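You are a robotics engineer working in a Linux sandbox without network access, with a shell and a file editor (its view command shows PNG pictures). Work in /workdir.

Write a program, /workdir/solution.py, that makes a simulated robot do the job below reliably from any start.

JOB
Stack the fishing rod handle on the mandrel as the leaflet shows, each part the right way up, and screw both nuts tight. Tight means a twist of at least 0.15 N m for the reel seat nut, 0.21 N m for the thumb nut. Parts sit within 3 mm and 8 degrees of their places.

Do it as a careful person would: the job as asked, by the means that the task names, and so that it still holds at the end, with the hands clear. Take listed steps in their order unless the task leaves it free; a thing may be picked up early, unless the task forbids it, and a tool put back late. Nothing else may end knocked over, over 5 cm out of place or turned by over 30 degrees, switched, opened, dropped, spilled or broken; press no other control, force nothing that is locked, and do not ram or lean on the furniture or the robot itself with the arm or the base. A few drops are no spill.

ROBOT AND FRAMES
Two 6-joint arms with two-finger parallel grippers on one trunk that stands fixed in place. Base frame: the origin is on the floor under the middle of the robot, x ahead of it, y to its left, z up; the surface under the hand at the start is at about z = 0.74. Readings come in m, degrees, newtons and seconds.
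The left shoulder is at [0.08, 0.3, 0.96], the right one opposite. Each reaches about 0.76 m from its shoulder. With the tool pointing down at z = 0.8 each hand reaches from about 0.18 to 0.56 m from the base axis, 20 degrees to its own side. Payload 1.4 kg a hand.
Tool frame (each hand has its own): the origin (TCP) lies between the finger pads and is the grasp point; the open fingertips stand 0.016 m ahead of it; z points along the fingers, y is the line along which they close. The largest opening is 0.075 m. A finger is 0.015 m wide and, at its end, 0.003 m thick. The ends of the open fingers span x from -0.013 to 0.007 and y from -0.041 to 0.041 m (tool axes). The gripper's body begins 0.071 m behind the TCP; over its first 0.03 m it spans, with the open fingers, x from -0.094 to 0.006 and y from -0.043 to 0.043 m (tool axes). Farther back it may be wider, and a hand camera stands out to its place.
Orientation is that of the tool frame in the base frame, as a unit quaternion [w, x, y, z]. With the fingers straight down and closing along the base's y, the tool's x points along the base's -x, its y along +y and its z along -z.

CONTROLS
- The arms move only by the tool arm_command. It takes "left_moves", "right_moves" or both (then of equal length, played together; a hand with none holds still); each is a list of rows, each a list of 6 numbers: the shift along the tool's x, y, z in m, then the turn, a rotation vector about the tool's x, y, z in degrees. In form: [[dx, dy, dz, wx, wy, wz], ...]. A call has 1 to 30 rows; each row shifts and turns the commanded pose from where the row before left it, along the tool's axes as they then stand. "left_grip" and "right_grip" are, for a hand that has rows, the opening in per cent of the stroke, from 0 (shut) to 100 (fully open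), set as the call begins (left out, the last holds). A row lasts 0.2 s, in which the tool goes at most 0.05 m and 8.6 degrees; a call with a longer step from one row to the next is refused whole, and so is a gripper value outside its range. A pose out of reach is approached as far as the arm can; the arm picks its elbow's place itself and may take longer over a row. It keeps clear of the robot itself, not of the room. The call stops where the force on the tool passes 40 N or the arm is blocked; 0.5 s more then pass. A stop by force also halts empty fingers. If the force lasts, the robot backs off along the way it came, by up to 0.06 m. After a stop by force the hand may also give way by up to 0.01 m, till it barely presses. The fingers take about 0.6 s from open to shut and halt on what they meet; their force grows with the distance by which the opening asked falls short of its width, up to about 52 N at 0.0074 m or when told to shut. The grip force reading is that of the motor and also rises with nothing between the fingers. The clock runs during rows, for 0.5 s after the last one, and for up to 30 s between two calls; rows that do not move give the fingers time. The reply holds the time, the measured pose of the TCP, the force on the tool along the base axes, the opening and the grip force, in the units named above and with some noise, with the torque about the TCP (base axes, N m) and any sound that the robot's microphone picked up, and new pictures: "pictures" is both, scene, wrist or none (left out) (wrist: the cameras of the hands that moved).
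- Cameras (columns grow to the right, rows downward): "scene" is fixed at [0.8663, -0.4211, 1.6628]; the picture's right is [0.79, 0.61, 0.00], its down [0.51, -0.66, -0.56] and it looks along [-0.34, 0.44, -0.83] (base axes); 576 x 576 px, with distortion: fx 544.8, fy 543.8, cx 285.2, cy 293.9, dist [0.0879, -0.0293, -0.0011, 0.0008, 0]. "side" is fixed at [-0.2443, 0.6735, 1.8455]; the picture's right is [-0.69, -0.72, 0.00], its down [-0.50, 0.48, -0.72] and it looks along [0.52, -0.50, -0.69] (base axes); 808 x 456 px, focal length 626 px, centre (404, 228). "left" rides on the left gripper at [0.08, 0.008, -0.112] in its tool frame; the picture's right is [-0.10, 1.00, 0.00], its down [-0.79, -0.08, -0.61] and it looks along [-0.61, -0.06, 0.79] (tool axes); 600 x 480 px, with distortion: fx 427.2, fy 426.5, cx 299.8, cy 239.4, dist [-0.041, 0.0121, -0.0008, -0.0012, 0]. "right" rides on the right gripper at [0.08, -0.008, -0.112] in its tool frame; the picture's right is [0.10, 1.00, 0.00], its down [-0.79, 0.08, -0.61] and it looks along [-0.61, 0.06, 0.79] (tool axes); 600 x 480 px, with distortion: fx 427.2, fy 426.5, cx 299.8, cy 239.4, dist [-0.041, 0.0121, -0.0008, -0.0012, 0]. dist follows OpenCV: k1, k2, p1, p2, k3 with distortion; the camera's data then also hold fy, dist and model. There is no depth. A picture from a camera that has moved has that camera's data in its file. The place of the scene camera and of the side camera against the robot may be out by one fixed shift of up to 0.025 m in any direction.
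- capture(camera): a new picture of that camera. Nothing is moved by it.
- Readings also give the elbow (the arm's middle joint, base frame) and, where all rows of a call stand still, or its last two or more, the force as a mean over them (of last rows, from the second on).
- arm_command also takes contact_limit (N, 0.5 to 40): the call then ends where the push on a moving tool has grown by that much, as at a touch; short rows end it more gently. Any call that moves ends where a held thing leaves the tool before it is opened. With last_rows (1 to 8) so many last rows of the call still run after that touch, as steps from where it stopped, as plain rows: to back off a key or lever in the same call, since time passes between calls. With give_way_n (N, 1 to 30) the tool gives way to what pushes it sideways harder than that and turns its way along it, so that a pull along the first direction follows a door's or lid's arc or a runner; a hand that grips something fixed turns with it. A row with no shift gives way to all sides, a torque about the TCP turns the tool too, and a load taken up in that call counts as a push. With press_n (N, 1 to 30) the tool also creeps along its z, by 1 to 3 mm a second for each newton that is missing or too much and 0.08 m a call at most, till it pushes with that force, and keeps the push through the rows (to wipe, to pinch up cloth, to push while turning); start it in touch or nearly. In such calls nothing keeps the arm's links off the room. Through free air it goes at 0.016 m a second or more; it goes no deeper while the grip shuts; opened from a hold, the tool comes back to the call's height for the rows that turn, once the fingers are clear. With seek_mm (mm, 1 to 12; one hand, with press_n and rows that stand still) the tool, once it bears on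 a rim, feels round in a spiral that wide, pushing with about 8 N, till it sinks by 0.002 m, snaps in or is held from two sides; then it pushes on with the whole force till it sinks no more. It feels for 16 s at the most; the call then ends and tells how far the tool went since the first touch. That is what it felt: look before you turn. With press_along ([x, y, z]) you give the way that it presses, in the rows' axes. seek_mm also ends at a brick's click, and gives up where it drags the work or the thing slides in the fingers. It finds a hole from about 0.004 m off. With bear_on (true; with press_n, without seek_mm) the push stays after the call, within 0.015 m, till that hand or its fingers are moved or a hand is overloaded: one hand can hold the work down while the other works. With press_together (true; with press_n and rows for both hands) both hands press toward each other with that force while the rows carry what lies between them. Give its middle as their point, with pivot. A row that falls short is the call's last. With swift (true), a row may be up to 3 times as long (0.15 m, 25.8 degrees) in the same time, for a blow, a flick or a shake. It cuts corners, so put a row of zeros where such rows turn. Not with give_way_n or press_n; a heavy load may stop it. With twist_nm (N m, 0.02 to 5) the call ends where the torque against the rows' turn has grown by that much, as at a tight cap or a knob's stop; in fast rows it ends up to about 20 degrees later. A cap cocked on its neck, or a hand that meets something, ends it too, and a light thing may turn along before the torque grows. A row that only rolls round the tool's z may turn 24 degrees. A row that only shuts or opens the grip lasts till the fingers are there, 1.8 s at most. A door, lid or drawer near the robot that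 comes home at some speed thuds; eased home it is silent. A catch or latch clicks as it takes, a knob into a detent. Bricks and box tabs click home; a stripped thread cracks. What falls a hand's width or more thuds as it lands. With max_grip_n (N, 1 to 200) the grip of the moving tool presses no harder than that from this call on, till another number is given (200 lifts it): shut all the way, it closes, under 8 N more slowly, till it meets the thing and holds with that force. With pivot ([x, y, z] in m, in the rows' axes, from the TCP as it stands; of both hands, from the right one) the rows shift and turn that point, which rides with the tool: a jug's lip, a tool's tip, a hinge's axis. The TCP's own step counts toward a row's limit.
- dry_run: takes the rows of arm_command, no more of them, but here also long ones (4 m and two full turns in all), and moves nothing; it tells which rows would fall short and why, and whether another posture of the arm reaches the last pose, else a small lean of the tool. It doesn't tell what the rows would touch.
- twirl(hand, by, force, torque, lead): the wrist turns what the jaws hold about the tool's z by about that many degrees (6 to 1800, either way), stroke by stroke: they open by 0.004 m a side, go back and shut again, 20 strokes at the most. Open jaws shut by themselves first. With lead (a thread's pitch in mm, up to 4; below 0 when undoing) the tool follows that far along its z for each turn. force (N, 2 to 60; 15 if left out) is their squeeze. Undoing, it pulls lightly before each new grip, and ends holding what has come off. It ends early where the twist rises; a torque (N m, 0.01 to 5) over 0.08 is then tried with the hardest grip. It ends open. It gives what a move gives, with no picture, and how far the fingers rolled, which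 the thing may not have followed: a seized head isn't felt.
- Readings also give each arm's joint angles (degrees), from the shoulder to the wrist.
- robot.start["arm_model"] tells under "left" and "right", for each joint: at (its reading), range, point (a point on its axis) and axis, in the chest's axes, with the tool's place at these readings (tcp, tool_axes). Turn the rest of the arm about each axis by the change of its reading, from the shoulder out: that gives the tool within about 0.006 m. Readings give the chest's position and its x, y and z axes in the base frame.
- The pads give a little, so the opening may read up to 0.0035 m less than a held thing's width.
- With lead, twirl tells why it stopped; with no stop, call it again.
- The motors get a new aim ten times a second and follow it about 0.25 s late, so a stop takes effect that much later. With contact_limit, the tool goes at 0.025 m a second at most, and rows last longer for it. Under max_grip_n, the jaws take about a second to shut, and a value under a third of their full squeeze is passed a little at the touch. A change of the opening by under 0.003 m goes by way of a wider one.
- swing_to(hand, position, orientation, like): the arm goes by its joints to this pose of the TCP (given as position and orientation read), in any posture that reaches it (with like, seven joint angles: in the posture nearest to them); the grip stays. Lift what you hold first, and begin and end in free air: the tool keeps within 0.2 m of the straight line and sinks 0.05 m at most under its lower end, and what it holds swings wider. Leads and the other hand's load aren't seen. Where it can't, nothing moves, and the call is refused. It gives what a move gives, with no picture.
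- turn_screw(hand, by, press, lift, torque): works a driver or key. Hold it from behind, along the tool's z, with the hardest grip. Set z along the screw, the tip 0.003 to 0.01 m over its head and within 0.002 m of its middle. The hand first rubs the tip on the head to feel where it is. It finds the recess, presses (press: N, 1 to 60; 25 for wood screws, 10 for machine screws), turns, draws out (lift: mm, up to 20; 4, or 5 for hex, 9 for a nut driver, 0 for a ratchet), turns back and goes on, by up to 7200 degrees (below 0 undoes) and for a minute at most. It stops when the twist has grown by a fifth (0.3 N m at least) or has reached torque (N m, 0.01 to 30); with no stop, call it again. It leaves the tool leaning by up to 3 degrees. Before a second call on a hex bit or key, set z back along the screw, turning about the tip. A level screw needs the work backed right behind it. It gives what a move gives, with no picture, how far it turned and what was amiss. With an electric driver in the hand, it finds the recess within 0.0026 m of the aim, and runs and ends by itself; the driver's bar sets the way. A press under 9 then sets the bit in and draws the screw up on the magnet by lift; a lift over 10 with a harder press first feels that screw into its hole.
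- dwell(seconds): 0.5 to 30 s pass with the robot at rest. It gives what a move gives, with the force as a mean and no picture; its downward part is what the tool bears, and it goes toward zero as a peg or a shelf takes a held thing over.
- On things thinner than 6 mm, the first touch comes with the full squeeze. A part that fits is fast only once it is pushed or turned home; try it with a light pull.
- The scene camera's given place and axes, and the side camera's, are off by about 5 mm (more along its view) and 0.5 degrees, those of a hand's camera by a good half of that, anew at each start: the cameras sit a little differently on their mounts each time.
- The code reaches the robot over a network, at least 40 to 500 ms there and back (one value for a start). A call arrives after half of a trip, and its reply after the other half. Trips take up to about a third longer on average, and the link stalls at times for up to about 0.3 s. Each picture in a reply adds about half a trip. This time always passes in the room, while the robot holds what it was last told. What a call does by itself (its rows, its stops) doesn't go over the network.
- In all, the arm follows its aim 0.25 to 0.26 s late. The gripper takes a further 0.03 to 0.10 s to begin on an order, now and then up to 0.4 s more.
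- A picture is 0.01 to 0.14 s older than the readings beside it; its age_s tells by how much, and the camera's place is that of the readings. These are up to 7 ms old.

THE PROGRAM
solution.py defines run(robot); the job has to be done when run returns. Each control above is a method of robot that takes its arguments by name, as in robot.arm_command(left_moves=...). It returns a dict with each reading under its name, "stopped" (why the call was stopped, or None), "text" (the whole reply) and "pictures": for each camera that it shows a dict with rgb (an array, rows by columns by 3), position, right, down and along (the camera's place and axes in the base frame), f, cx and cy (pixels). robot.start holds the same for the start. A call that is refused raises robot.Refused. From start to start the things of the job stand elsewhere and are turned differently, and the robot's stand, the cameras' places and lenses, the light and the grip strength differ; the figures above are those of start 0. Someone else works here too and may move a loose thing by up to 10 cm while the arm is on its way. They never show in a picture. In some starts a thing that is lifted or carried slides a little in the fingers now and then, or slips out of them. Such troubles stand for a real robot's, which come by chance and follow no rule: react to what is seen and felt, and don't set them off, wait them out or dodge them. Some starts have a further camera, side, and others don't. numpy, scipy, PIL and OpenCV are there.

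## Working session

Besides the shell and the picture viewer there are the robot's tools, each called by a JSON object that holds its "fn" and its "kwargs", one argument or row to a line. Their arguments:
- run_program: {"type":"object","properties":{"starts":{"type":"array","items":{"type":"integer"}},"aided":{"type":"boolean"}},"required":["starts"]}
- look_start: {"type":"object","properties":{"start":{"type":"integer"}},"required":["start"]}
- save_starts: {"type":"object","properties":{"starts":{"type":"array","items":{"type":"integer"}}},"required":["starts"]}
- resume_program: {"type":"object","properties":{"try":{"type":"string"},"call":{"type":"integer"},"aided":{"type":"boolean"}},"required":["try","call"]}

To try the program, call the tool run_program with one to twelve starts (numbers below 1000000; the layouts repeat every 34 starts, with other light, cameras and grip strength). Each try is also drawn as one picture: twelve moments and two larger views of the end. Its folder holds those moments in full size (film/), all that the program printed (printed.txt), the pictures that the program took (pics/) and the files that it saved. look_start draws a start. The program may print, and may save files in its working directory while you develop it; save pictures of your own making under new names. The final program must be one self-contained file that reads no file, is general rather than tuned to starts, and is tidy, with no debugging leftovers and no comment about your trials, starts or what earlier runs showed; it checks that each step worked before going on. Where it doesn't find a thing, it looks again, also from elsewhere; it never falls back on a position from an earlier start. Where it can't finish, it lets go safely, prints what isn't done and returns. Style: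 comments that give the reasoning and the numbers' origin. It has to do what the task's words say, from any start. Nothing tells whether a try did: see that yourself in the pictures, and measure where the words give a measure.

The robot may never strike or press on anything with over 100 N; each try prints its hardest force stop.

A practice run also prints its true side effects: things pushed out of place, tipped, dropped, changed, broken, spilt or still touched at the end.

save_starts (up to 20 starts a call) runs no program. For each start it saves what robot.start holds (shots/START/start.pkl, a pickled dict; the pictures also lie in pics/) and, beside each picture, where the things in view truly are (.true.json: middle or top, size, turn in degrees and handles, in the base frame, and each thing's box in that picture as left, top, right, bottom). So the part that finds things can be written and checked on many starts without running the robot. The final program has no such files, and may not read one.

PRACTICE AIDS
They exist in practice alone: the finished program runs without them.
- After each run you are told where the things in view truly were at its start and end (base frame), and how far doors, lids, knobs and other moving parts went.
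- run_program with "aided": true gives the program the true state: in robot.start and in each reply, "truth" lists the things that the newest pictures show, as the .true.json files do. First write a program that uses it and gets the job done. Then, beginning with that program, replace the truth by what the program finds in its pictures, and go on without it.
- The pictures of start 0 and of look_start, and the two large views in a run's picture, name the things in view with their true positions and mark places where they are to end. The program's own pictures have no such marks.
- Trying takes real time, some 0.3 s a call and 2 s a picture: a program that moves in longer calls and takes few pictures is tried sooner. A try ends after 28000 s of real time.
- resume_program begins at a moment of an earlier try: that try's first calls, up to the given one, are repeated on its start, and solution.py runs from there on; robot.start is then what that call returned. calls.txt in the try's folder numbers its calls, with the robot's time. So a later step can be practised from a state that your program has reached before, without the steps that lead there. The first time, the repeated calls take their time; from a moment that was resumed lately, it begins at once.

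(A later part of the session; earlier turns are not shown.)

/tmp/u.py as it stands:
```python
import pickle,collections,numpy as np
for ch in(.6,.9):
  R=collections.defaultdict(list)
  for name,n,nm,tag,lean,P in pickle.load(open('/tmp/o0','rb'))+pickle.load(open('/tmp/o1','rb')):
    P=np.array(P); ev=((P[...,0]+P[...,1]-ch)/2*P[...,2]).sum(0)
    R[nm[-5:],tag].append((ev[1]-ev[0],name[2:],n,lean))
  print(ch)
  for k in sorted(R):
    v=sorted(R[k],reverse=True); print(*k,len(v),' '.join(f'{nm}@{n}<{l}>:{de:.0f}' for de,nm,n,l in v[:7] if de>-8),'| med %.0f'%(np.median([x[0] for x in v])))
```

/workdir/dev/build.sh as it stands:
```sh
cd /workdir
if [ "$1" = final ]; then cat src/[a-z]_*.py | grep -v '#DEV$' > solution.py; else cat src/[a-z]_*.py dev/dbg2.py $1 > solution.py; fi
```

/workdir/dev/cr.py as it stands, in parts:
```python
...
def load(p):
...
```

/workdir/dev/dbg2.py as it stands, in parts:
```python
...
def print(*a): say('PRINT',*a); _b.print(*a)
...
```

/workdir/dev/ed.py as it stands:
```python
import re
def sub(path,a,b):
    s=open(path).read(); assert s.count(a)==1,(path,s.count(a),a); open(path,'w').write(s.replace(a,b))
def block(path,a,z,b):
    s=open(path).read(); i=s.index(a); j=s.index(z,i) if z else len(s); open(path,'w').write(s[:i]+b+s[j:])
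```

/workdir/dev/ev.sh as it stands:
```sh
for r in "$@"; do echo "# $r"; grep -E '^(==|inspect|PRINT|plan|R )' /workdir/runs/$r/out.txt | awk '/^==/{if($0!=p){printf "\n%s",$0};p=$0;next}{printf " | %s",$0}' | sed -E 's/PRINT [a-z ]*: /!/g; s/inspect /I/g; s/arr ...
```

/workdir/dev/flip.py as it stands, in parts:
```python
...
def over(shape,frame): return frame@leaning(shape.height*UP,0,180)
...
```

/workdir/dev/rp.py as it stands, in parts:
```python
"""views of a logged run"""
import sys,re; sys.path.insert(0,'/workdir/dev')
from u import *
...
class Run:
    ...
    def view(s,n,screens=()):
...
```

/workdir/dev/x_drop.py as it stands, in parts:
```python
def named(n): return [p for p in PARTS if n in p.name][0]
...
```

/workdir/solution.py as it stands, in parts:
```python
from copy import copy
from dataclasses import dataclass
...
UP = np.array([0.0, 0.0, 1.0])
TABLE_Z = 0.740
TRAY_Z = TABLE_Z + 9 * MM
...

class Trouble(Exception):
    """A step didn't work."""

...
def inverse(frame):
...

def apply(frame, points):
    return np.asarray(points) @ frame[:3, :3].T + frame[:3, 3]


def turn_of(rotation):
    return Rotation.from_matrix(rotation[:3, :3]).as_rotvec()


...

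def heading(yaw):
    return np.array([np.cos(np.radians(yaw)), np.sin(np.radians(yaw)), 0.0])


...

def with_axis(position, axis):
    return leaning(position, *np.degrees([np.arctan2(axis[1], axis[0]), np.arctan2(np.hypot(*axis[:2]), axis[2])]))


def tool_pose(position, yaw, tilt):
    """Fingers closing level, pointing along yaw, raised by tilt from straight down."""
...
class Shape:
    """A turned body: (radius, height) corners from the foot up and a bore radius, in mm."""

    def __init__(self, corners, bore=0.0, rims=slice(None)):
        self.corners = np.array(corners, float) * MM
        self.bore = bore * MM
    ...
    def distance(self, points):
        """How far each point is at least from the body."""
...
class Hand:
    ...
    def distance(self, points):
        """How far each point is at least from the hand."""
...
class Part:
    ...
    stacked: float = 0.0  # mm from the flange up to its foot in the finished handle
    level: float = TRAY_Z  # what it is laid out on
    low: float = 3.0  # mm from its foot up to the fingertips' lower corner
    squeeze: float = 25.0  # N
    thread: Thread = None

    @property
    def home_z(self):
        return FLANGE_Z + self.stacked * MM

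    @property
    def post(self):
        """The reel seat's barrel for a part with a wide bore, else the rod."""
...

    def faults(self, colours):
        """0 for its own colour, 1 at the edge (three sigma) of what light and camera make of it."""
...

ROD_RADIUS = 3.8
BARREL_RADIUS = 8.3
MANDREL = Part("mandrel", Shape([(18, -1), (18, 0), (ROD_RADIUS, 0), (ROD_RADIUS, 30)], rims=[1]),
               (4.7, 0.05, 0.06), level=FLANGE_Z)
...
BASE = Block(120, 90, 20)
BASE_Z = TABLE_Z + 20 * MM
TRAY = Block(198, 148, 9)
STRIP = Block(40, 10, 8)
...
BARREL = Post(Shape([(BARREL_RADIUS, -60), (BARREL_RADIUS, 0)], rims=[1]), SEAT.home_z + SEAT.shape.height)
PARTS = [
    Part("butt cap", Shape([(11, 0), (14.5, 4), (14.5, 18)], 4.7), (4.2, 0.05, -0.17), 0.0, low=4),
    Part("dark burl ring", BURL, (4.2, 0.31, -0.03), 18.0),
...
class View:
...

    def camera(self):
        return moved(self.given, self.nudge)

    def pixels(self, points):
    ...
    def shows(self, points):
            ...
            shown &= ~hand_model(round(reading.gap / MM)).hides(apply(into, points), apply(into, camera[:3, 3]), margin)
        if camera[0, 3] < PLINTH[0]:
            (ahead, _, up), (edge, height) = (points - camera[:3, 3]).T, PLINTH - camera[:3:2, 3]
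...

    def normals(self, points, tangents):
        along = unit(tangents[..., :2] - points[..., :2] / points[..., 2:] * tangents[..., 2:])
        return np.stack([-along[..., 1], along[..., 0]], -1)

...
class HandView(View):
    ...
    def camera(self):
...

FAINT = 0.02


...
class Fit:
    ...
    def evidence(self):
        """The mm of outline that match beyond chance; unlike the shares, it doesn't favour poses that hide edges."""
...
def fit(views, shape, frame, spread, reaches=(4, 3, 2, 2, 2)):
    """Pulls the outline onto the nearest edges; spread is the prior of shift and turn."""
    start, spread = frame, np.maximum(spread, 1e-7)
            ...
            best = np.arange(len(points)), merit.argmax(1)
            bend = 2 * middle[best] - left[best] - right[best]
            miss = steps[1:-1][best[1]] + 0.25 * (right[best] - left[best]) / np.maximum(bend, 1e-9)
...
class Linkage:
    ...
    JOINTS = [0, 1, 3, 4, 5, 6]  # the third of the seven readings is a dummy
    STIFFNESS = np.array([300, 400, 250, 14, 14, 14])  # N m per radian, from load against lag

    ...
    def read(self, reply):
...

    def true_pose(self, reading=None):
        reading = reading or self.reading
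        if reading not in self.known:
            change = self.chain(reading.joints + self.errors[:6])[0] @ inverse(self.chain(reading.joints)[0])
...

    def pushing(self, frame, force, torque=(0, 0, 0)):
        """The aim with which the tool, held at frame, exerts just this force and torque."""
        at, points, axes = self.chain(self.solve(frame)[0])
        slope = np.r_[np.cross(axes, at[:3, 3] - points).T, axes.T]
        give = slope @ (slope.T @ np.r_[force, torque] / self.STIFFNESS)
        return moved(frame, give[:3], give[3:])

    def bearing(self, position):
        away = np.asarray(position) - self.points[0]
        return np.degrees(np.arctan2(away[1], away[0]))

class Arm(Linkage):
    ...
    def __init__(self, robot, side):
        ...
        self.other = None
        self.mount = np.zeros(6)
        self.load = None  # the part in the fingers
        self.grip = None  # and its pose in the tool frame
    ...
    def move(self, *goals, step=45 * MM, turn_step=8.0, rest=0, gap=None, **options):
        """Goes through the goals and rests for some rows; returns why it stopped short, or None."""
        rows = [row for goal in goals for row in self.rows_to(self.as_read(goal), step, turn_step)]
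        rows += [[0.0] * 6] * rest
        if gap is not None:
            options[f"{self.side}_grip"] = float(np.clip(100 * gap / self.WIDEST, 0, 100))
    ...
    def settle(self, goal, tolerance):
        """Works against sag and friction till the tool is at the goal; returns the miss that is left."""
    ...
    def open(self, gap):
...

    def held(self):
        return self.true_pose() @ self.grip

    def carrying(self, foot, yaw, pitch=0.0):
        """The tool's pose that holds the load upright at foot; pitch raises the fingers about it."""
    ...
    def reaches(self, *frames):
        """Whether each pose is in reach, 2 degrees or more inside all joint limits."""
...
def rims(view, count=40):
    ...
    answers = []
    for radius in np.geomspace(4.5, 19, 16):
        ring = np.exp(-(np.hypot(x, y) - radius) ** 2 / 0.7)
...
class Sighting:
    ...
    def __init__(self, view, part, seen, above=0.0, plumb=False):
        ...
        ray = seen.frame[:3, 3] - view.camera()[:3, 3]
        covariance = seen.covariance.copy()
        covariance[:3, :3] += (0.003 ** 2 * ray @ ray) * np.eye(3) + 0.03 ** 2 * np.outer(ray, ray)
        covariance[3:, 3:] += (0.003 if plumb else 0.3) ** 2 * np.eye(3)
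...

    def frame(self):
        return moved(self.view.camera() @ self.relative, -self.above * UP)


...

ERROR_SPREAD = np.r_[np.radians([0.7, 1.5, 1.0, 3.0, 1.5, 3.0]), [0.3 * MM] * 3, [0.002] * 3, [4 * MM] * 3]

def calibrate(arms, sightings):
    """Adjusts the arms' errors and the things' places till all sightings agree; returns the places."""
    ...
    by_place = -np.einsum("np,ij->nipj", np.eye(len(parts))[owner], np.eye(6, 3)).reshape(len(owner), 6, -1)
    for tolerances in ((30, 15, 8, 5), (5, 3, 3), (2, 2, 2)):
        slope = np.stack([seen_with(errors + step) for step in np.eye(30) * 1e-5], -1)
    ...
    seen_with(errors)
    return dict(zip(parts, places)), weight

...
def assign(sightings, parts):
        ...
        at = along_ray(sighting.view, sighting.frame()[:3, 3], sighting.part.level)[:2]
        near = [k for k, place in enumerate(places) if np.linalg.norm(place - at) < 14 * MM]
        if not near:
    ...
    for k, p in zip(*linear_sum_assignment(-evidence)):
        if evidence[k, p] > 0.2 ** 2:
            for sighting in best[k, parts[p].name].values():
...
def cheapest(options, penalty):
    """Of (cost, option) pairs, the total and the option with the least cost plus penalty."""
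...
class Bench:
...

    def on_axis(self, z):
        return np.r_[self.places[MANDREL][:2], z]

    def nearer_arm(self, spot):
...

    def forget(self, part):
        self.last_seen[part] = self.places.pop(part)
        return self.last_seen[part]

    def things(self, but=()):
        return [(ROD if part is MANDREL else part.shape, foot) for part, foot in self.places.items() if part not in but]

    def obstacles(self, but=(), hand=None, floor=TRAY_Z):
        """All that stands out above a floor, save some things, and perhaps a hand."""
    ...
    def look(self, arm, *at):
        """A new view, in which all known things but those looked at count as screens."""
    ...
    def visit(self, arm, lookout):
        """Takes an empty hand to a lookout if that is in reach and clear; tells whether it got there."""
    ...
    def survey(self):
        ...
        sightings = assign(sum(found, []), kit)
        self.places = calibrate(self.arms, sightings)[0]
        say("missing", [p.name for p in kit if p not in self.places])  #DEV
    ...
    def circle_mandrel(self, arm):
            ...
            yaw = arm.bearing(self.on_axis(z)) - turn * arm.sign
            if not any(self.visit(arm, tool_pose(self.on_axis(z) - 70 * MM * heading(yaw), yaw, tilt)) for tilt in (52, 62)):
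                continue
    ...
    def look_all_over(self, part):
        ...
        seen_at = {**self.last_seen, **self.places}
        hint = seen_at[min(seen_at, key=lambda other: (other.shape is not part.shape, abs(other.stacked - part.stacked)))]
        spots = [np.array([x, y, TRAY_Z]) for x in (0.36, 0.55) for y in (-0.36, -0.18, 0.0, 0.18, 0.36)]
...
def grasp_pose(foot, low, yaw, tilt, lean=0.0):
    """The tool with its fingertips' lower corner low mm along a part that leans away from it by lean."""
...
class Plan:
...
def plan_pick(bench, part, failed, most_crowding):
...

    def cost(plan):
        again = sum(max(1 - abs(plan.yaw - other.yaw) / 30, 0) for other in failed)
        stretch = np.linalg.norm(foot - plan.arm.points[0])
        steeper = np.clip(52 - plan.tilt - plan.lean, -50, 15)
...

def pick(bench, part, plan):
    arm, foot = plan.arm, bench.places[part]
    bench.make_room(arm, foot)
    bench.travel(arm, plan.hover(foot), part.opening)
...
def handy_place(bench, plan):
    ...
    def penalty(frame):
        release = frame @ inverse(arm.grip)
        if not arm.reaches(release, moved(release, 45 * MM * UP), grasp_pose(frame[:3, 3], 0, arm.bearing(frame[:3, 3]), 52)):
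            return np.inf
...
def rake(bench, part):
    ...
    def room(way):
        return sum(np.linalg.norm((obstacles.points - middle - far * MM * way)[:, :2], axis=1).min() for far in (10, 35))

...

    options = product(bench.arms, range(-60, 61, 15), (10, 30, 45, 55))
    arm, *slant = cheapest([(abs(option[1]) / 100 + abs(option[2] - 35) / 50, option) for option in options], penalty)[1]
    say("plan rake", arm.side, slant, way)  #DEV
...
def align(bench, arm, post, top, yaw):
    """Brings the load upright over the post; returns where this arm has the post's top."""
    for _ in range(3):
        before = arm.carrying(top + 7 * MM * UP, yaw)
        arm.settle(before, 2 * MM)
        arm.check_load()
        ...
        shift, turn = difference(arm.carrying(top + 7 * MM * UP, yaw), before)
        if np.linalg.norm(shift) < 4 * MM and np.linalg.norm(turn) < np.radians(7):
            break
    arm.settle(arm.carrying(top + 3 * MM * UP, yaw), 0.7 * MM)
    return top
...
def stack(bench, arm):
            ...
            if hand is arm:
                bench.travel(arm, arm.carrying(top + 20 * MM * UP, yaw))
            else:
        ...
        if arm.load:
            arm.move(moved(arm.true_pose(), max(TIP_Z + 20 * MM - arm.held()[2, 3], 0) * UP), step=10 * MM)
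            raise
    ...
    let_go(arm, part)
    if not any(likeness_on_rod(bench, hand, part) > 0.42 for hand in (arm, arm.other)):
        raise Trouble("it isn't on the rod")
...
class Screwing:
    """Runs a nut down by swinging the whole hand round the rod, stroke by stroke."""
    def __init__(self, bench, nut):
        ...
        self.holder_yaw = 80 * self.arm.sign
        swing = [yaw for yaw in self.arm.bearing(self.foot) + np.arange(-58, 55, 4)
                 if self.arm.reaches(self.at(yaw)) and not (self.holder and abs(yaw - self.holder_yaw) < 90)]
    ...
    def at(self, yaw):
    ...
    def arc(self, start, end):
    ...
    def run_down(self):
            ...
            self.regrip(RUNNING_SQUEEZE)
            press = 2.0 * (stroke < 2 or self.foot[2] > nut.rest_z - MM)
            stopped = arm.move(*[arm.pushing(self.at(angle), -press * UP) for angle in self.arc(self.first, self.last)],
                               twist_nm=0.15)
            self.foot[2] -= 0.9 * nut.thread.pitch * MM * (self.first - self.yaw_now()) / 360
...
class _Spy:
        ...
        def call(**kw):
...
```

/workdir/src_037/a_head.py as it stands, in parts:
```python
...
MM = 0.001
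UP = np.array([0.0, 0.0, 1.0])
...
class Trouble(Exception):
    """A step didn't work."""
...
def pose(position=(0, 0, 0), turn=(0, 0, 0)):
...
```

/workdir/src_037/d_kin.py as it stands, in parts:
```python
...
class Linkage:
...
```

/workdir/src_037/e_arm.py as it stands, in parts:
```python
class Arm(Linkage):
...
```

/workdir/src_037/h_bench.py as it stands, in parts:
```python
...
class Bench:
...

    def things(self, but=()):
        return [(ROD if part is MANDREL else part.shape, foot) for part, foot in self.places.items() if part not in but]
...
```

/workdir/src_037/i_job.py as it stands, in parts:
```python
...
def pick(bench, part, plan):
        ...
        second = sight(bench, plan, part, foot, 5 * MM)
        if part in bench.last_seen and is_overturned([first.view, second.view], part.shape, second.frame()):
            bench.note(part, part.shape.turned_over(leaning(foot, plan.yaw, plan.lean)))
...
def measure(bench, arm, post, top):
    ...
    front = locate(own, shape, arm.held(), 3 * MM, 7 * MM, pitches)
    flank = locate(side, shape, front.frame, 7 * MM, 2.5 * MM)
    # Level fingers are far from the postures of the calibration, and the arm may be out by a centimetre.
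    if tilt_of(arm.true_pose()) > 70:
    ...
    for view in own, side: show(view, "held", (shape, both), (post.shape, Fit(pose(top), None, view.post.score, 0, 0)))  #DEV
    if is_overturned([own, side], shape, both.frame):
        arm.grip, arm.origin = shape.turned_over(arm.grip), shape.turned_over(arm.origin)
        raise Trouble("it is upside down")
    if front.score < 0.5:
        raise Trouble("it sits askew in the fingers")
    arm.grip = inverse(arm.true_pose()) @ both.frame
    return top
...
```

View /tmp/a.png

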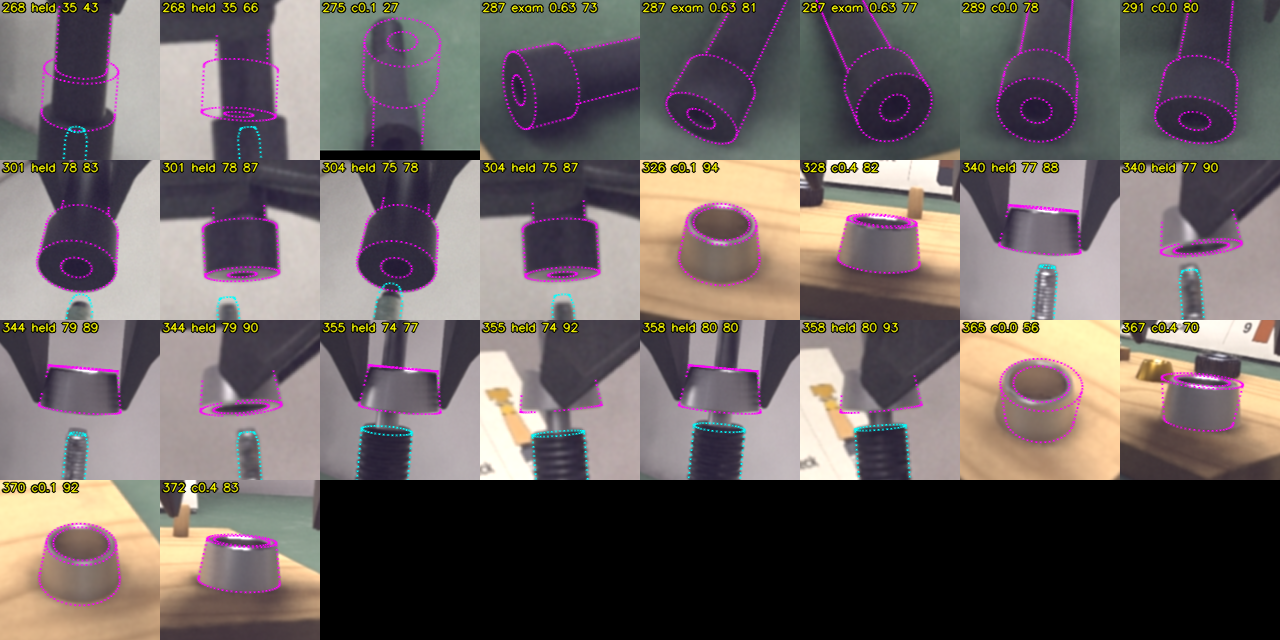

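```bash
cd /workdir && for s in 037_start55 037_start73 037_start75 036_start38 036_start39 037_start50 037_start51 037_start53; do echo "-- $s"; awk '/^== /{on=($2=="winding")} on' runs/$s/out.txt | awk '/^measure/{m=1} /^home/{exit} m' | grep -v " cap " | sed -E 's/arm t[0-9\/]+ //; s/ Tz[^ ]*//; s/stopped in.*/STOP/; s/^measure.*\] (\[[^]]*\] \[[^]]*\])$/M \1/; s/ +/ /g; s/ #[0-9]+//; s/^slide.*//' | tr '\n' '|' | cut -c1-620; echo; done; python3 dev/cr.py 8 037_52:c:red:213-236 037_54:c:red:188-210 037_55:held:check:500-560 037_73:held:check:500-590 037_75:held:check:600-660 037_50:held:check:500-660
```

```text
-- 037_start55
M [ 1.2 1.1 -0.9] [-1.4 1.8 0. ]| R1 [ 493.9 55.8 1048.1] F[2.3 1.5 1.4] g16.6/2| R1 [ 493.2 54.7 1048.1] F[1.8 0.5 0.4] g16.6/2| R1 [ 493.1 54.2 1049.6] F[0.5 0.2 0.1] g16.6/2| R4 [ 492.9 54.4 1039.2] F[1.2 1.2 1. ] g16.6/2|| R2 [ 492.9 53.7 1032.8] F[-1. -1.4 -0.7] g13.3/0|| R3 [ 493.7 53.4 1030.6] F[-8.8 -6.4 12.3] g7.2/34|PRINT winding check: it left the fingers| R1 [ 492.5 53.8 1033.1] F[ 0.9 -0.4 0.2] g35.3/0| R4 [ 465.2 28.2 1047.8] F[2.4 1.4 0.6] g35.3/0|

-- 037_start73
M [-2.7 -1.5 -1.1] [-1.1 -0.1 0. ]| R1 [ 494.8 54.7 1048.1] F[1.4 0.3 0.9] g16.4/3| R1 [ 495.5 55.3 1050.5] F[-0.3 -0.9 0.8] g16.4/3| R1 [ 495.9 54.8 1050.4] F[ 0.7 0.6 -0.2] g16.4/3| R1 [ 495.5 54.5 1047.9] F[1.2 1.5 0.5] g16.4/3| R4 [ 496.7 55.7 1041.3] F[-0.9 -0.6 2. ] g16.1/2|| R2 [ 498.4 56. 1039.7] F[0.1 0.1 2.4] g16.4/3|| R13 [ 493.1 52.1 1033.6] F[ 0.7 -0.2 1.4] g7.1/21 STOP|PRINT winding check: it left the fingers| R1 [ 492.4 52.9 1033.7] F[ 0.5 -0.9 -0.1] g35.3/0| R4 [ 462.2 28.6 1057.7] F[1.8 2.5 0. ] g35.3/0|

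-- 037_start75
M [-2. -1.7 -0.5] [-2.6 1.8 0. ]| R1 [ 494.6 54.4 1041.4] F[1. 1.3 0.2] g16.8/4| R1 [ 494.2 54.3 1042.4] F[1.7 2. 0.7] g16.8/4| R4 [ 496.1 57.1 1037.4] F[2.7 0.8 2.9] g16.5/3|| R13 [ 491.1 52.7 1034.4] F[0.6 1. 0. ] g6.6/35 STOP|PRINT winding check: it left the fingers| R1 [ 491.4 52.4 1034.2] F[-0.5 -0.1 -0.7] g34.7/0| R4 [ 461.8 27.7 1059.3] F[2.2 1.4 0.9] g34.7/0|

-- 036_start38
M [-1.4 -1.5 -0.6] [-1.5 0.7 0. ]| R1 [ 493.7 51.1 1047.8] F[1.3 2.1 1.5] g17.5/2| R1 [ 493.6 52.4 1047.2] F[-0.4 -1.6 -1.6] g17.5/2| R1 [ 493. 53.4 1049. ] F[ 0.1 0. -0.8] g17.5/2| R1 [ 494.1 52.6 1047.5] F[-0.6 -0.7 0.4] g17.5/3| R4 [ 494.3 54.1 1037. ] F[0.3 1. 0.2] g17.5/2|| R3 [ 494.5 53.7 1030.9] F[ 2. 1.6 -1.1] g7.3/14 STOP|PRINT winding check: it left the fingers| R1 [ 495. 53.2 1030.6] F[-1. 0.4 -0.8] g35.3/0| R4 [ 463.8 29. 1055.5] F[ 1. 0.6 -0.6] g35.3/0|

-- 036_start39
M [-2.4 -1.7 0.6] [0.8 0.1 0. ]| R1 [ 494.6 53.1 1047.6] F[1.3 1.2 1.6] g17.3/4| R1 [ 495.3 52.8 1046.5] F[-0.2 -1.1 -0.2] g17.3/4| R1 [ 495.3 52.8 1046.5] F[-1.4 -0.7 0.9] g17.3/3| R1 [ 496.3 53.9 1046.9] F[-1.9 -1.4 -0.3] g17.3/4| R4 [ 498. 55.8 1039.5] F[0. 0. 1.6] g17.2/3|| R2 [ 499. 56.9 1037.6] F[0. 1. 3.8] g17.2/4|| R13 [ 494.4 54.1 1032.7] F[-0.6 -1.7 -0.7] g7.4/26 STOP|PRINT winding check: it left the fingers| R1 [ 494.6 54. 1033.5] F[-0.5 -0.7 -0.5] g35.4/0| R4 [ 464.1 29.2 1058.8] F[1.5 0.6 0.6] g35.4/0|

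-- 037_start50
M [-0.3 0.2 -1. ] [0.1 0.5 0. ]| R1 [ 489.4 61.7 1053.4] F[-0.8 -2.1 -1. ] g16.8/4| R1 [ 489.3 60.9 1052.7] F[1.1 1.2 0.3] g16.8/6| R4 [ 490.3 60.4 1042.9] F[1.6 1.2 0.3] g16.8/5|| R3 [ 489.9 62.1 1037.8] F[ 0.9 -0.7 1.7] g16.8/4|| R3 [ 490.7 62.2 1022.1] F[ 0.3 -0.3 2.9] g16.8/4|| R1 [ 490.8 62.1 1022. ] F[ 1. -0.3 -0.3] g34.7/0| R4 [ 460. 36.1 1047.4] F[1.2 2.4 1.2] g34.7/0|

-- 037_start51
M [ 0.1 -0.9 -0. ] [-1.1 -0.3 0. ]| R1 [ 494.9 55.7 1042. ] F[-0.8 -0.7 -0.1] g17.7/3| R1 [ 496. 55.7 1043.7] F[-1.8 -1.1 -2.4] g17.7/4| R1 [ 495.7 55.6 1044.3] F[-0.5 0.6 0. ] g17.7/3| R4 [ 495.9 55.9 1036.5] F[1. 0.4 0.8] g17.5/2|| R2 [ 495.6 56.2 1032.9] F[1.4 1.4 0.7] g17.5/2|| R1 [ 495.5 56.7 1028.4] F[-1.4 -2. -0.9] g16.5/3|| R3 [ 496.3 56. 1015.4] F[-0.2 0. 0.5] g16.8/4|| R1 [ 495.7 55.7 1013.9] F[ 1.5 0.1 -0.3] g34.8/0| R4 [ 465.1 31.4 1039.9] F[1.6 1.9 1.2] g34.8/0|

-- 037_start53
M [-0.2 -0.4 -0.6] [ 0.7 4. -0. ]| R2 [ 497.7 53.5 1039.7] F[1.9 1.9 0.5] g17.9/4| R1 [ 497.3 53.5 1039.9] F[ 1.9 0.7 -0.3] g17.9/4| R1 [ 497.4 54.4 1041.8] F[2.5 1.9 1. ] g17.9/4| R4 [ 498.7 55.5 1037.2] F[0.6 0.7 3.4] g17.7/3|| R13 [ 496. 54. 1034.3] F[1.8 0.9 0. ] g17.7/3| R2 [ 497. 54.5 1027.8] F[-3.3 -1.4 -0.5] g17.7/3|| R4 [ 497.4 54.6 1011.8] F[-0.3 0.7 0.2] g17.5/3|| R1 [ 497.9 55.1 1011.5] F[-1.8 -0.4 -0.4] g34.5/0| R4 [ 467.3 30.6 1036.4] F[1.6 0.7 1.1] g34.5/0|

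16
```

View /tmp/a.png

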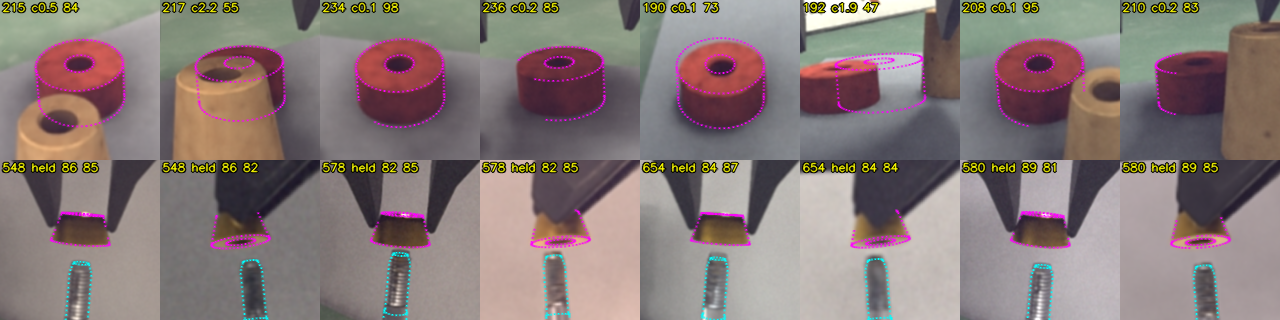

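```bash
cd /workdir && cat > /tmp/e.py <<'E'
import sys; sys.path.insert(0,'/workdir/dev')
from ed import *
J='src/i_job.py'
sub(J,'''    flank = locate(side, shape, front.frame, 7 * MM, 2.5 * MM)
''','''    if front.score < 0.65:
        slid = locate(own, shape, moved(arm.held(), -12 * MM * UP), 6 * MM, 14 * MM, pitches)
        front = slid if slid.score > front.score + 0.1 else front
    flank = locate(side, shape, front.frame, 7 * MM, 2.5 * MM)
''')
sub(J,'    if is_overturned([own, side], shape, both.frame):','''    if front.score < 0.4:
        raise Trouble("it sits askew in the fingers")
    if post is TIP and bench.has_strayed(arm.load) and is_overturned([own, side], shape, both.frame):''')
sub(J,'''    if front.score < 0.5:
        raise Trouble("it sits askew in the fingers")
''','')
sub(J,'front.score < 0.4:','front.score < 0.5:')
sub(J,'if part in bench.last_seen and is_overturned','if bench.has_strayed(part) and is_overturned')
sub('src/h_bench.py','''    def things(self''','''    def has_strayed(self, part):
        """Whether the part had to be searched for, and so may have turned over."""
        return any(other is part for other, _ in self.finds)

    def things(self''')
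E
python3 /tmp/e.py; cat > /tmp/t.py <<'E'
import sys; sys.path.insert(0,'/workdir/dev')
from rp import *
r=Run('037_75'); own=r.view(267); F,top=[k[3] for k in r.K if k[0]=='held' and k[1]==268][0]; arm=own.arm; print(arm.side)
F=moved(pose(F[:3,3]),-np.array([1.6,1.5,-2.1])*MM)
pitches = np.radians(np.arange(-20, 21, 5))[:, None] * arm.true_pose()[:3, 1]
s=locate(own,SEAT.shape,moved(F,-12*MM*UP),6*MM,14*MM,pitches); print(s.score,(s.frame[:3,3]-F[:3,3])*1e3)
E
python3 /tmp/t.py; sed -n '/^  #262/,/^  #272/p' runs/037_start75/out.txt | cut -c1-150
```

```text
right
0.8457606205423647 [  2.506   2.715 -18.569]
  #262 arm t448/994 R1 [ 494.  -294.8  791.1] F[-0.8  0.4  1.5] Tz-0.02 g39.6/0
  #263 arm t450/996 R1 [ 494.5 -294.4  791.1] F[ 0.2  0.3 -0.3] Tz-0.01 g17.2/26
  #264 arm t452/1000 R6 [ 492.8 -293.7  833.9] F[ 0.6 -0.8 -0.7] Tz0.0 g16.8/24
travel right [0.84, 0.9, 1.09, 1.09] [0. 0. 1.]
  #265 arm t457/1008 R21 [ 491.    51.2 1087.4] F[-1.  -1.5  0.2] Tz-0.01 g16.8/25
  #266 arm t458/1010 R2 [ 491.4   51.6 1075.3] F[1.9 2.1 0.6] Tz0.03 g16.8/25
  #267 cap t0/1012 right
  #268 cap t0/1013 left
measure [42.9 65.7 37.3 32.  35.1] [ 0.  -0.   0.4  0.3] [ 1.6  1.5 -2.1] [ 4.6 -5.7 -0. ]
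  #269 arm t460/1016 R1 [ 491.8   51.3 1074.9] F[ 0.4 -0.4 -0.4] Tz0.01 g16.8/25
PRINT reel seat: it is upside down
== reel seat
travel right [1.08, 1.08, 0.9, 0.84] [6. 0. 0.]
  #270 arm t466/1026 R21 [ 494.8 -295.2  834.7] F[-0.7  0.7 -0.2] Tz0.04 g16.8/25
  #271 arm t468/1031 R6 [ 509.2 -294.4  807. ] F[-1.8 -0.9  8. ] Tz0.03 g16.8/25
  #272 arm t469/1032 R1 [ 498.3 -295.   793.9] F[ 0.2 -0.4  0.2] Tz-0.02 g39.9/0
```

```bash
cd /workdir && cat > /tmp/e.py <<'E'
import sys; sys.path.insert(0,'/workdir/dev')
from ed import *
A,P,V,K,R,F,C,B,J=['src/'+n+'.py' for n in 'a_head b_parts c_view d_kin e_arm f_find g_cal h_bench i_job'.split()]
# behaviour: first look at the load from a height that allows for a slide
sub(P,'''    def faults(self''','''    @property
    def slack(self):
        """The room to leave under it in the fingers: as far as it can slide down and still be held."""
        return np.clip(self.shape.height - (self.low + 3) * MM, 7 * MM, 25 * MM)

    def faults(self''')
sub(J,'''    for _ in range(3):
        before = arm.carrying(top + 7 * MM * UP, yaw)
''','''    for height in [arm.load.slack] * (post is TIP) + [7 * MM] * 3:
        before = arm.carrying(top + height * UP, yaw)
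''')
sub(J,'''        if np.linalg.norm(shift) < 4 * MM and''','''        # The readings are good for a small correction; a larger one needs another look.
        if np.linalg.norm(shift) < 4 * MM and''')
sub(J,'''    arm.settle(arm.carrying(top + 3 * MM * UP, yaw), 0.7 * MM)''','''    # The bores leave 0.7 to 0.9 mm all round their posts.
    arm.settle(arm.carrying(top + 3 * MM * UP, yaw), 0.7 * MM)''')
sub(J,'arm.carrying(top + 20 * MM * UP, yaw))','arm.carrying(top + (part.slack + 13 * MM) * UP, yaw))')
sub(J,'max(TIP_Z + 20 * MM - arm.held()[2, 3], 0) * UP), step=10 * MM)','max(TIP_Z + 35 * MM - arm.held()[2, 3], 0) * UP), step=10 * MM)')

# documentation
sub(A,'from copy import copy','''"""Stacks the sixteen parts of a fishing rod handle on the mandrel and screws both nuts tight.

The bores leave under 1 mm of play, while the soft arms are out by millimetres and degrees. So all
that matters is measured in pictures, by fitting the parts' known outlines to the edges there:

1. Survey. The hand cameras look at the bench from many postures. One adjustment of all sightings
   gives the places of the parts and the errors of the arms' joints.
2. Picking. Each part is sighted twice more on the way down and gripped from the side with slanting
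   fingers, so that the gripper's body can pass the rod later.
3. Stacking. The two hand cameras, square to each other, measure the held part against the rod's
   tip. The hand leads it down the rod, lets go and looks whether it is there.
4. Screwing. The whole hand swings round the rod, stroke by stroke, till the twist is reached.

A part that has been moved, or has left the fingers, is searched for with all cameras and picked up
as it lies. Lengths are in m and angles in degrees, except where mm or radians are named.
"""
from copy import copy''')
block(A,'TABLE_Z = 0.740','class Trouble','''TABLE_Z = 0.740  # from the task; the other heights add the kit's measured sizes to it
TRAY_Z = TABLE_Z + 9 * MM
STRIP_Z = TRAY_Z + 8 * MM  # the two thinnest parts lie on narrow strips on a tray
BASE_Z = TABLE_Z + 20 * MM  # the mandrel's wooden base
FLANGE_Z = BASE_Z + 4 * MM  # the steel flange on which the stack begins
TIP_Z = FLANGE_Z + 262 * MM  # the end of the mandrel's rod
PLINTH = (0.180, 0.870)  # x of the front and z of the top of the robot's plinth, with a margin
BENCH = ((0.22, 0.76), (-0.52, 0.56))  # spans in x and y that are searched: all that the hands can reach


''')
sub(A,'''def apply(frame, points):
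''','''def apply(frame, points):
    """Points given in a frame, expressed in that frame's parent."""
''')
sub(A,'''def turn_of(rotation):
''','''def turn_of(rotation):
    """The rotation vector, in radians, of a matrix or a pose."""
''')
sub(A,'''def heading(yaw):
''','''def heading(yaw):
    """The level unit vector at that angle from x."""
''')
sub(A,'''def with_axis(position, axis):
''','''def with_axis(position, axis):
    """A frame whose z runs along the axis."""
''')
sub(A,'''    """A turned body: (radius, height) corners from the foot up and a bore radius, in mm."""''','''    """A turned body: (radius, height) corners from the foot up and a bore radius, in mm.

    The rims are those of the corners that show as edges in a picture.
    """''')
sub(P,'''    level: float = TRAY_Z  # what''','''    level: float = TRAY_Z  # the height of what''')
block(P,'ROD_RADIUS = 3.8','MANDREL = Part','''# Sizes are measured on the kit, in mm; colours are each part's middling tints in the hand cameras.
ROD_RADIUS = 3.8
BARREL_RADIUS = 8.3
''')
sub(P,'BASE_Z = TABLE_Z + 20 * MM\n','')
sub(P,'PARTS = [\n','''# In the leaflet's order. Parts are gripped low, which leaves them room to slide in the fingers.
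# The cones (hood, foregrip, winding check) are squeezed less, or they would spring out downward.
PARTS = [
''')
sub(V,'FAINT = 0.02\n','FAINT = 0.02  # change of brightness per pixel at which an edge counts half; the grain gives well under that\n')
sub(V,'''    def camera(self):
        return moved(self.given''','''    def camera(self):
        """The camera's pose, with x to the picture's right, y down and z along the view."""
        return moved(self.given''')
sub(V,'''        if camera[0, 3] < PLINTH[0]:''','''        if camera[0, 3] < PLINTH[0]:  # it looks over the plinth's front edge''')
sub(V,'''    def normals(self, points, tangents):
''','''    def normals(self, points, tangents):
        """Directions in the picture that are square to an outline given in the camera's frame."""
''')
sub(V,'''spread is the prior of shift and turn."""''','''spread is the doubt in the frame's shift and turn.

    Each round looks that many pixels to both sides of the outline, and takes one Gauss-Newton step.
    """''')
sub(V,'''            bend = 2 * middle''','''            # A parabola through the peak and its neighbours places the edge between the steps.
            bend = 2 * middle''')
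sub(K,'''    STIFFNESS = np.array([300, 400, 250, 14, 14, 14])  # N m per radian, from load against lag''','''    STIFFNESS = np.array([300, 400, 250, 14, 14, 14])  # N m per radian by which a joint falls behind its aim''')
sub(K,'''    def true_pose(self, reading=None):
''','''    def true_pose(self, reading=None):
        """Where the tool truly is at a reading, or now."""
''')
sub(K,'''    def bearing(self, position):
''','''    def bearing(self, position):
        """The yaw from the shoulder to a position; with the fingers along it, the wrist is straight."""
''')
sub(K,'''    def pushing(self, frame, force, torque=(0, 0, 0)):
        """The aim with which the tool, held at frame, exerts just this force and torque."""''','''    def pushing(self, frame, force):
        """The aim with which the tool, held at frame, exerts just this force."""''')
sub(K,'np.r_[force, torque]','np.r_[force, 0, 0, 0]')
sub(R,'self.mount = np.zeros(6)\n',"self.mount = np.zeros(6)  # the camera's shift and turn against its given place\n")
sub(R,'''        """Goes through the goals and rests for some rows; returns why it stopped short, or None."""''','''        """Goes through the goals and rests for some rows; returns why it stopped short, or None.

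        The robot allows 50 mm and 8.6 degrees a row, and 30 rows a call.
        """''')
sub(R,'''    def held(self):
''','''    def held(self):
        """The load's pose."""
''')
sub(F,'''    for radius in np.geomspace(4.5, 19, 16):''','''    for radius in np.geomspace(4.5, 19, 16):  # mm, from the narrowest bore to the flange''')
sub(C,'''        covariance = seen.covariance.copy()
''','''        # Added to the fit's own doubt: a good pixel (0.003 rad) in direction, and 3 % in distance.
        # A part's tilt tells little; that of the long, plumb rod tells much.
        covariance = seen.covariance.copy()
''')
sub(C,'''    def frame(self):
''','''    def frame(self):
        """The pose of the thing's foot, by the present calibration."""
''')
sub(C,'ERROR_SPREAD = ','''# The doubt in each of an arm's errors (see set_errors). Together the joints make up the 2 to 6 degrees
# by which the task says a hand is out; the camera's mount is known well from the fingertips.
ERROR_SPREAD = ''')
sub(C,'''    for tolerances in ((30''','''    # Gauss-Newton steps in which a sighting counts half at that many sigmas, so that false ones fade out.
    for tolerances in ((30''')
sub(C,'return dict(zip(parts, places)), weight','return dict(zip(parts, places))')
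s=open(B).read().replace('calibrate(self.arms, sightings)[0]','calibrate(self.arms, sightings)'); open(B,'w').write(s)
sub(C,'''        near = [k for k, place''','''        # Sightings within a ring's radius of each other are of the same thing.
        near = [k for k, place''')
sub(C,'''        if evidence[k, p] > 0.2 ** 2:''','''        if evidence[k, p] > 0.2 ** 2:  # as much as one sighting that scores 0.8''')
sub(B,'''    def on_axis(self, z):
''','''    def on_axis(self, z):
        """The point of the mandrel's axis at that height."""
''')
sub(B,'''    def forget(self, part):
''','''    def forget(self, part):
        """Marks the part's place as unknown; returns the old one."""
''')
sub(B,'''    def things(self, but=()):
''','''    def things(self, but=()):
        """The shape and the foot of each thing whose place is known, save some."""
''')
sub(B,'''            if not any(self.visit(arm, tool_pose(self.on_axis(z) - 70 * MM * heading(yaw), yaw, tilt)) for tilt in (52, 62)):''','''            position = self.on_axis(z) - 70 * MM * heading(yaw)
            if not any(self.visit(arm, tool_pose(position, yaw, tilt)) for tilt in (52, 62)):''')
sub(B,'''        hint = seen_at[min(seen_at, key=lambda other: (other.shape is not part.shape, abs(other.stacked - part.stacked)))]''','''        akin = min(seen_at, key=lambda other: (other.shape is not part.shape, abs(other.stacked - part.stacked)))
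        hint = seen_at[akin]''')
sub(J,'''    low: float
    yaw: float
    tilt: float
    lean: float
''','''    low: float  # this and the next three as in grasp_pose
    yaw: float
    tilt: float
    lean: float
''')
sub(J,'''    def cost(plan):
''','''    def cost(plan):
        # Best are a straight wrist, a short reach, and a slant of 52 degrees, near to that needed at the rod.
''')
sub(J,'''def pick(bench, part, plan):
''','''def pick(bench, part, plan):
    """Sights the part twice on the way down, grips it and lifts it."""
''')
sub(J,'''        release = frame @ inverse(arm.grip)
        if not arm.reaches(release, moved(release, 45 * MM * UP), grasp_pose(frame[:3, 3], 0, arm.bearing(frame[:3, 3]), 52)):''','''        release, spot = frame @ inverse(arm.grip), frame[:3, 3]
        if not arm.reaches(release, moved(release, 45 * MM * UP), grasp_pose(spot, 0, arm.bearing(spot), 52)):''')
sub(J,'''        return sum(np.linalg.norm((obstacles.points - middle - far * MM * way)[:, :2], axis=1).min() for far in (10, 35))''','''        return sum(np.hypot(*(obstacles.points - middle - far * MM * way).T[:2]).min() for far in (10, 35))''')
sub(J,'''    options = product(bench.arms, range(-60, 61, 15), (10, 30, 45, 55))
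    arm, *slant = cheapest([(abs(option[1]) / 100 + abs(option[2] - 35) / 50, option) for option in options], penalty)[1]''','''    options = [(abs(turn) / 100 + abs(tilt - 35) / 50, (arm, turn, tilt))
               for arm, turn, tilt in product(bench.arms, range(-60, 61, 15), (10, 30, 45, 55))]
    arm, *slant = cheapest(options, penalty)[1]''')
sub(J,'''    if not any(likeness_on_rod''','''    # In the stack a part shares its rims with its neighbours, so less is asked than of a loose one.
    if not any(likeness_on_rod''')
sub(J,'''        swing = [yaw for''','''        # The swing is as wide as the wrist allows, and keeps a right angle from the holding hand.
        swing = [yaw for''')
sub(J,'''            press = 2.0 * (stroke''','''            # A push of 2 N makes the thread bite.
            press = 2.0 * (stroke''')
sub(J,'''            stopped = arm.move(*[arm.pushing(self.at(angle), -press * UP) for angle in self.arc(self.first, self.last)],
                               twist_nm=0.15)''','''            aims = [arm.pushing(self.at(angle), -press * UP) for angle in self.arc(self.first, self.last)]
            stopped = arm.move(*aims, twist_nm=0.15)''')
E
python3 /tmp/e.py; sh dev/build.sh final; awk 'length>120{print FILENAME": "FNR": "length}' solution.py; python3 -m pyflakes solution.py 2>&1 | head; wc -l solution.py; sh dev/build.sh; OMP_NUM_THREADS=1 python3 dev/replay.py 036_40 | tail -c 60
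```

```text
python3.13: No module named pyflakes
2017 solution.py
er 2.6s 277 222 | register 2.9s 277 231 | 93.91861391067505
```

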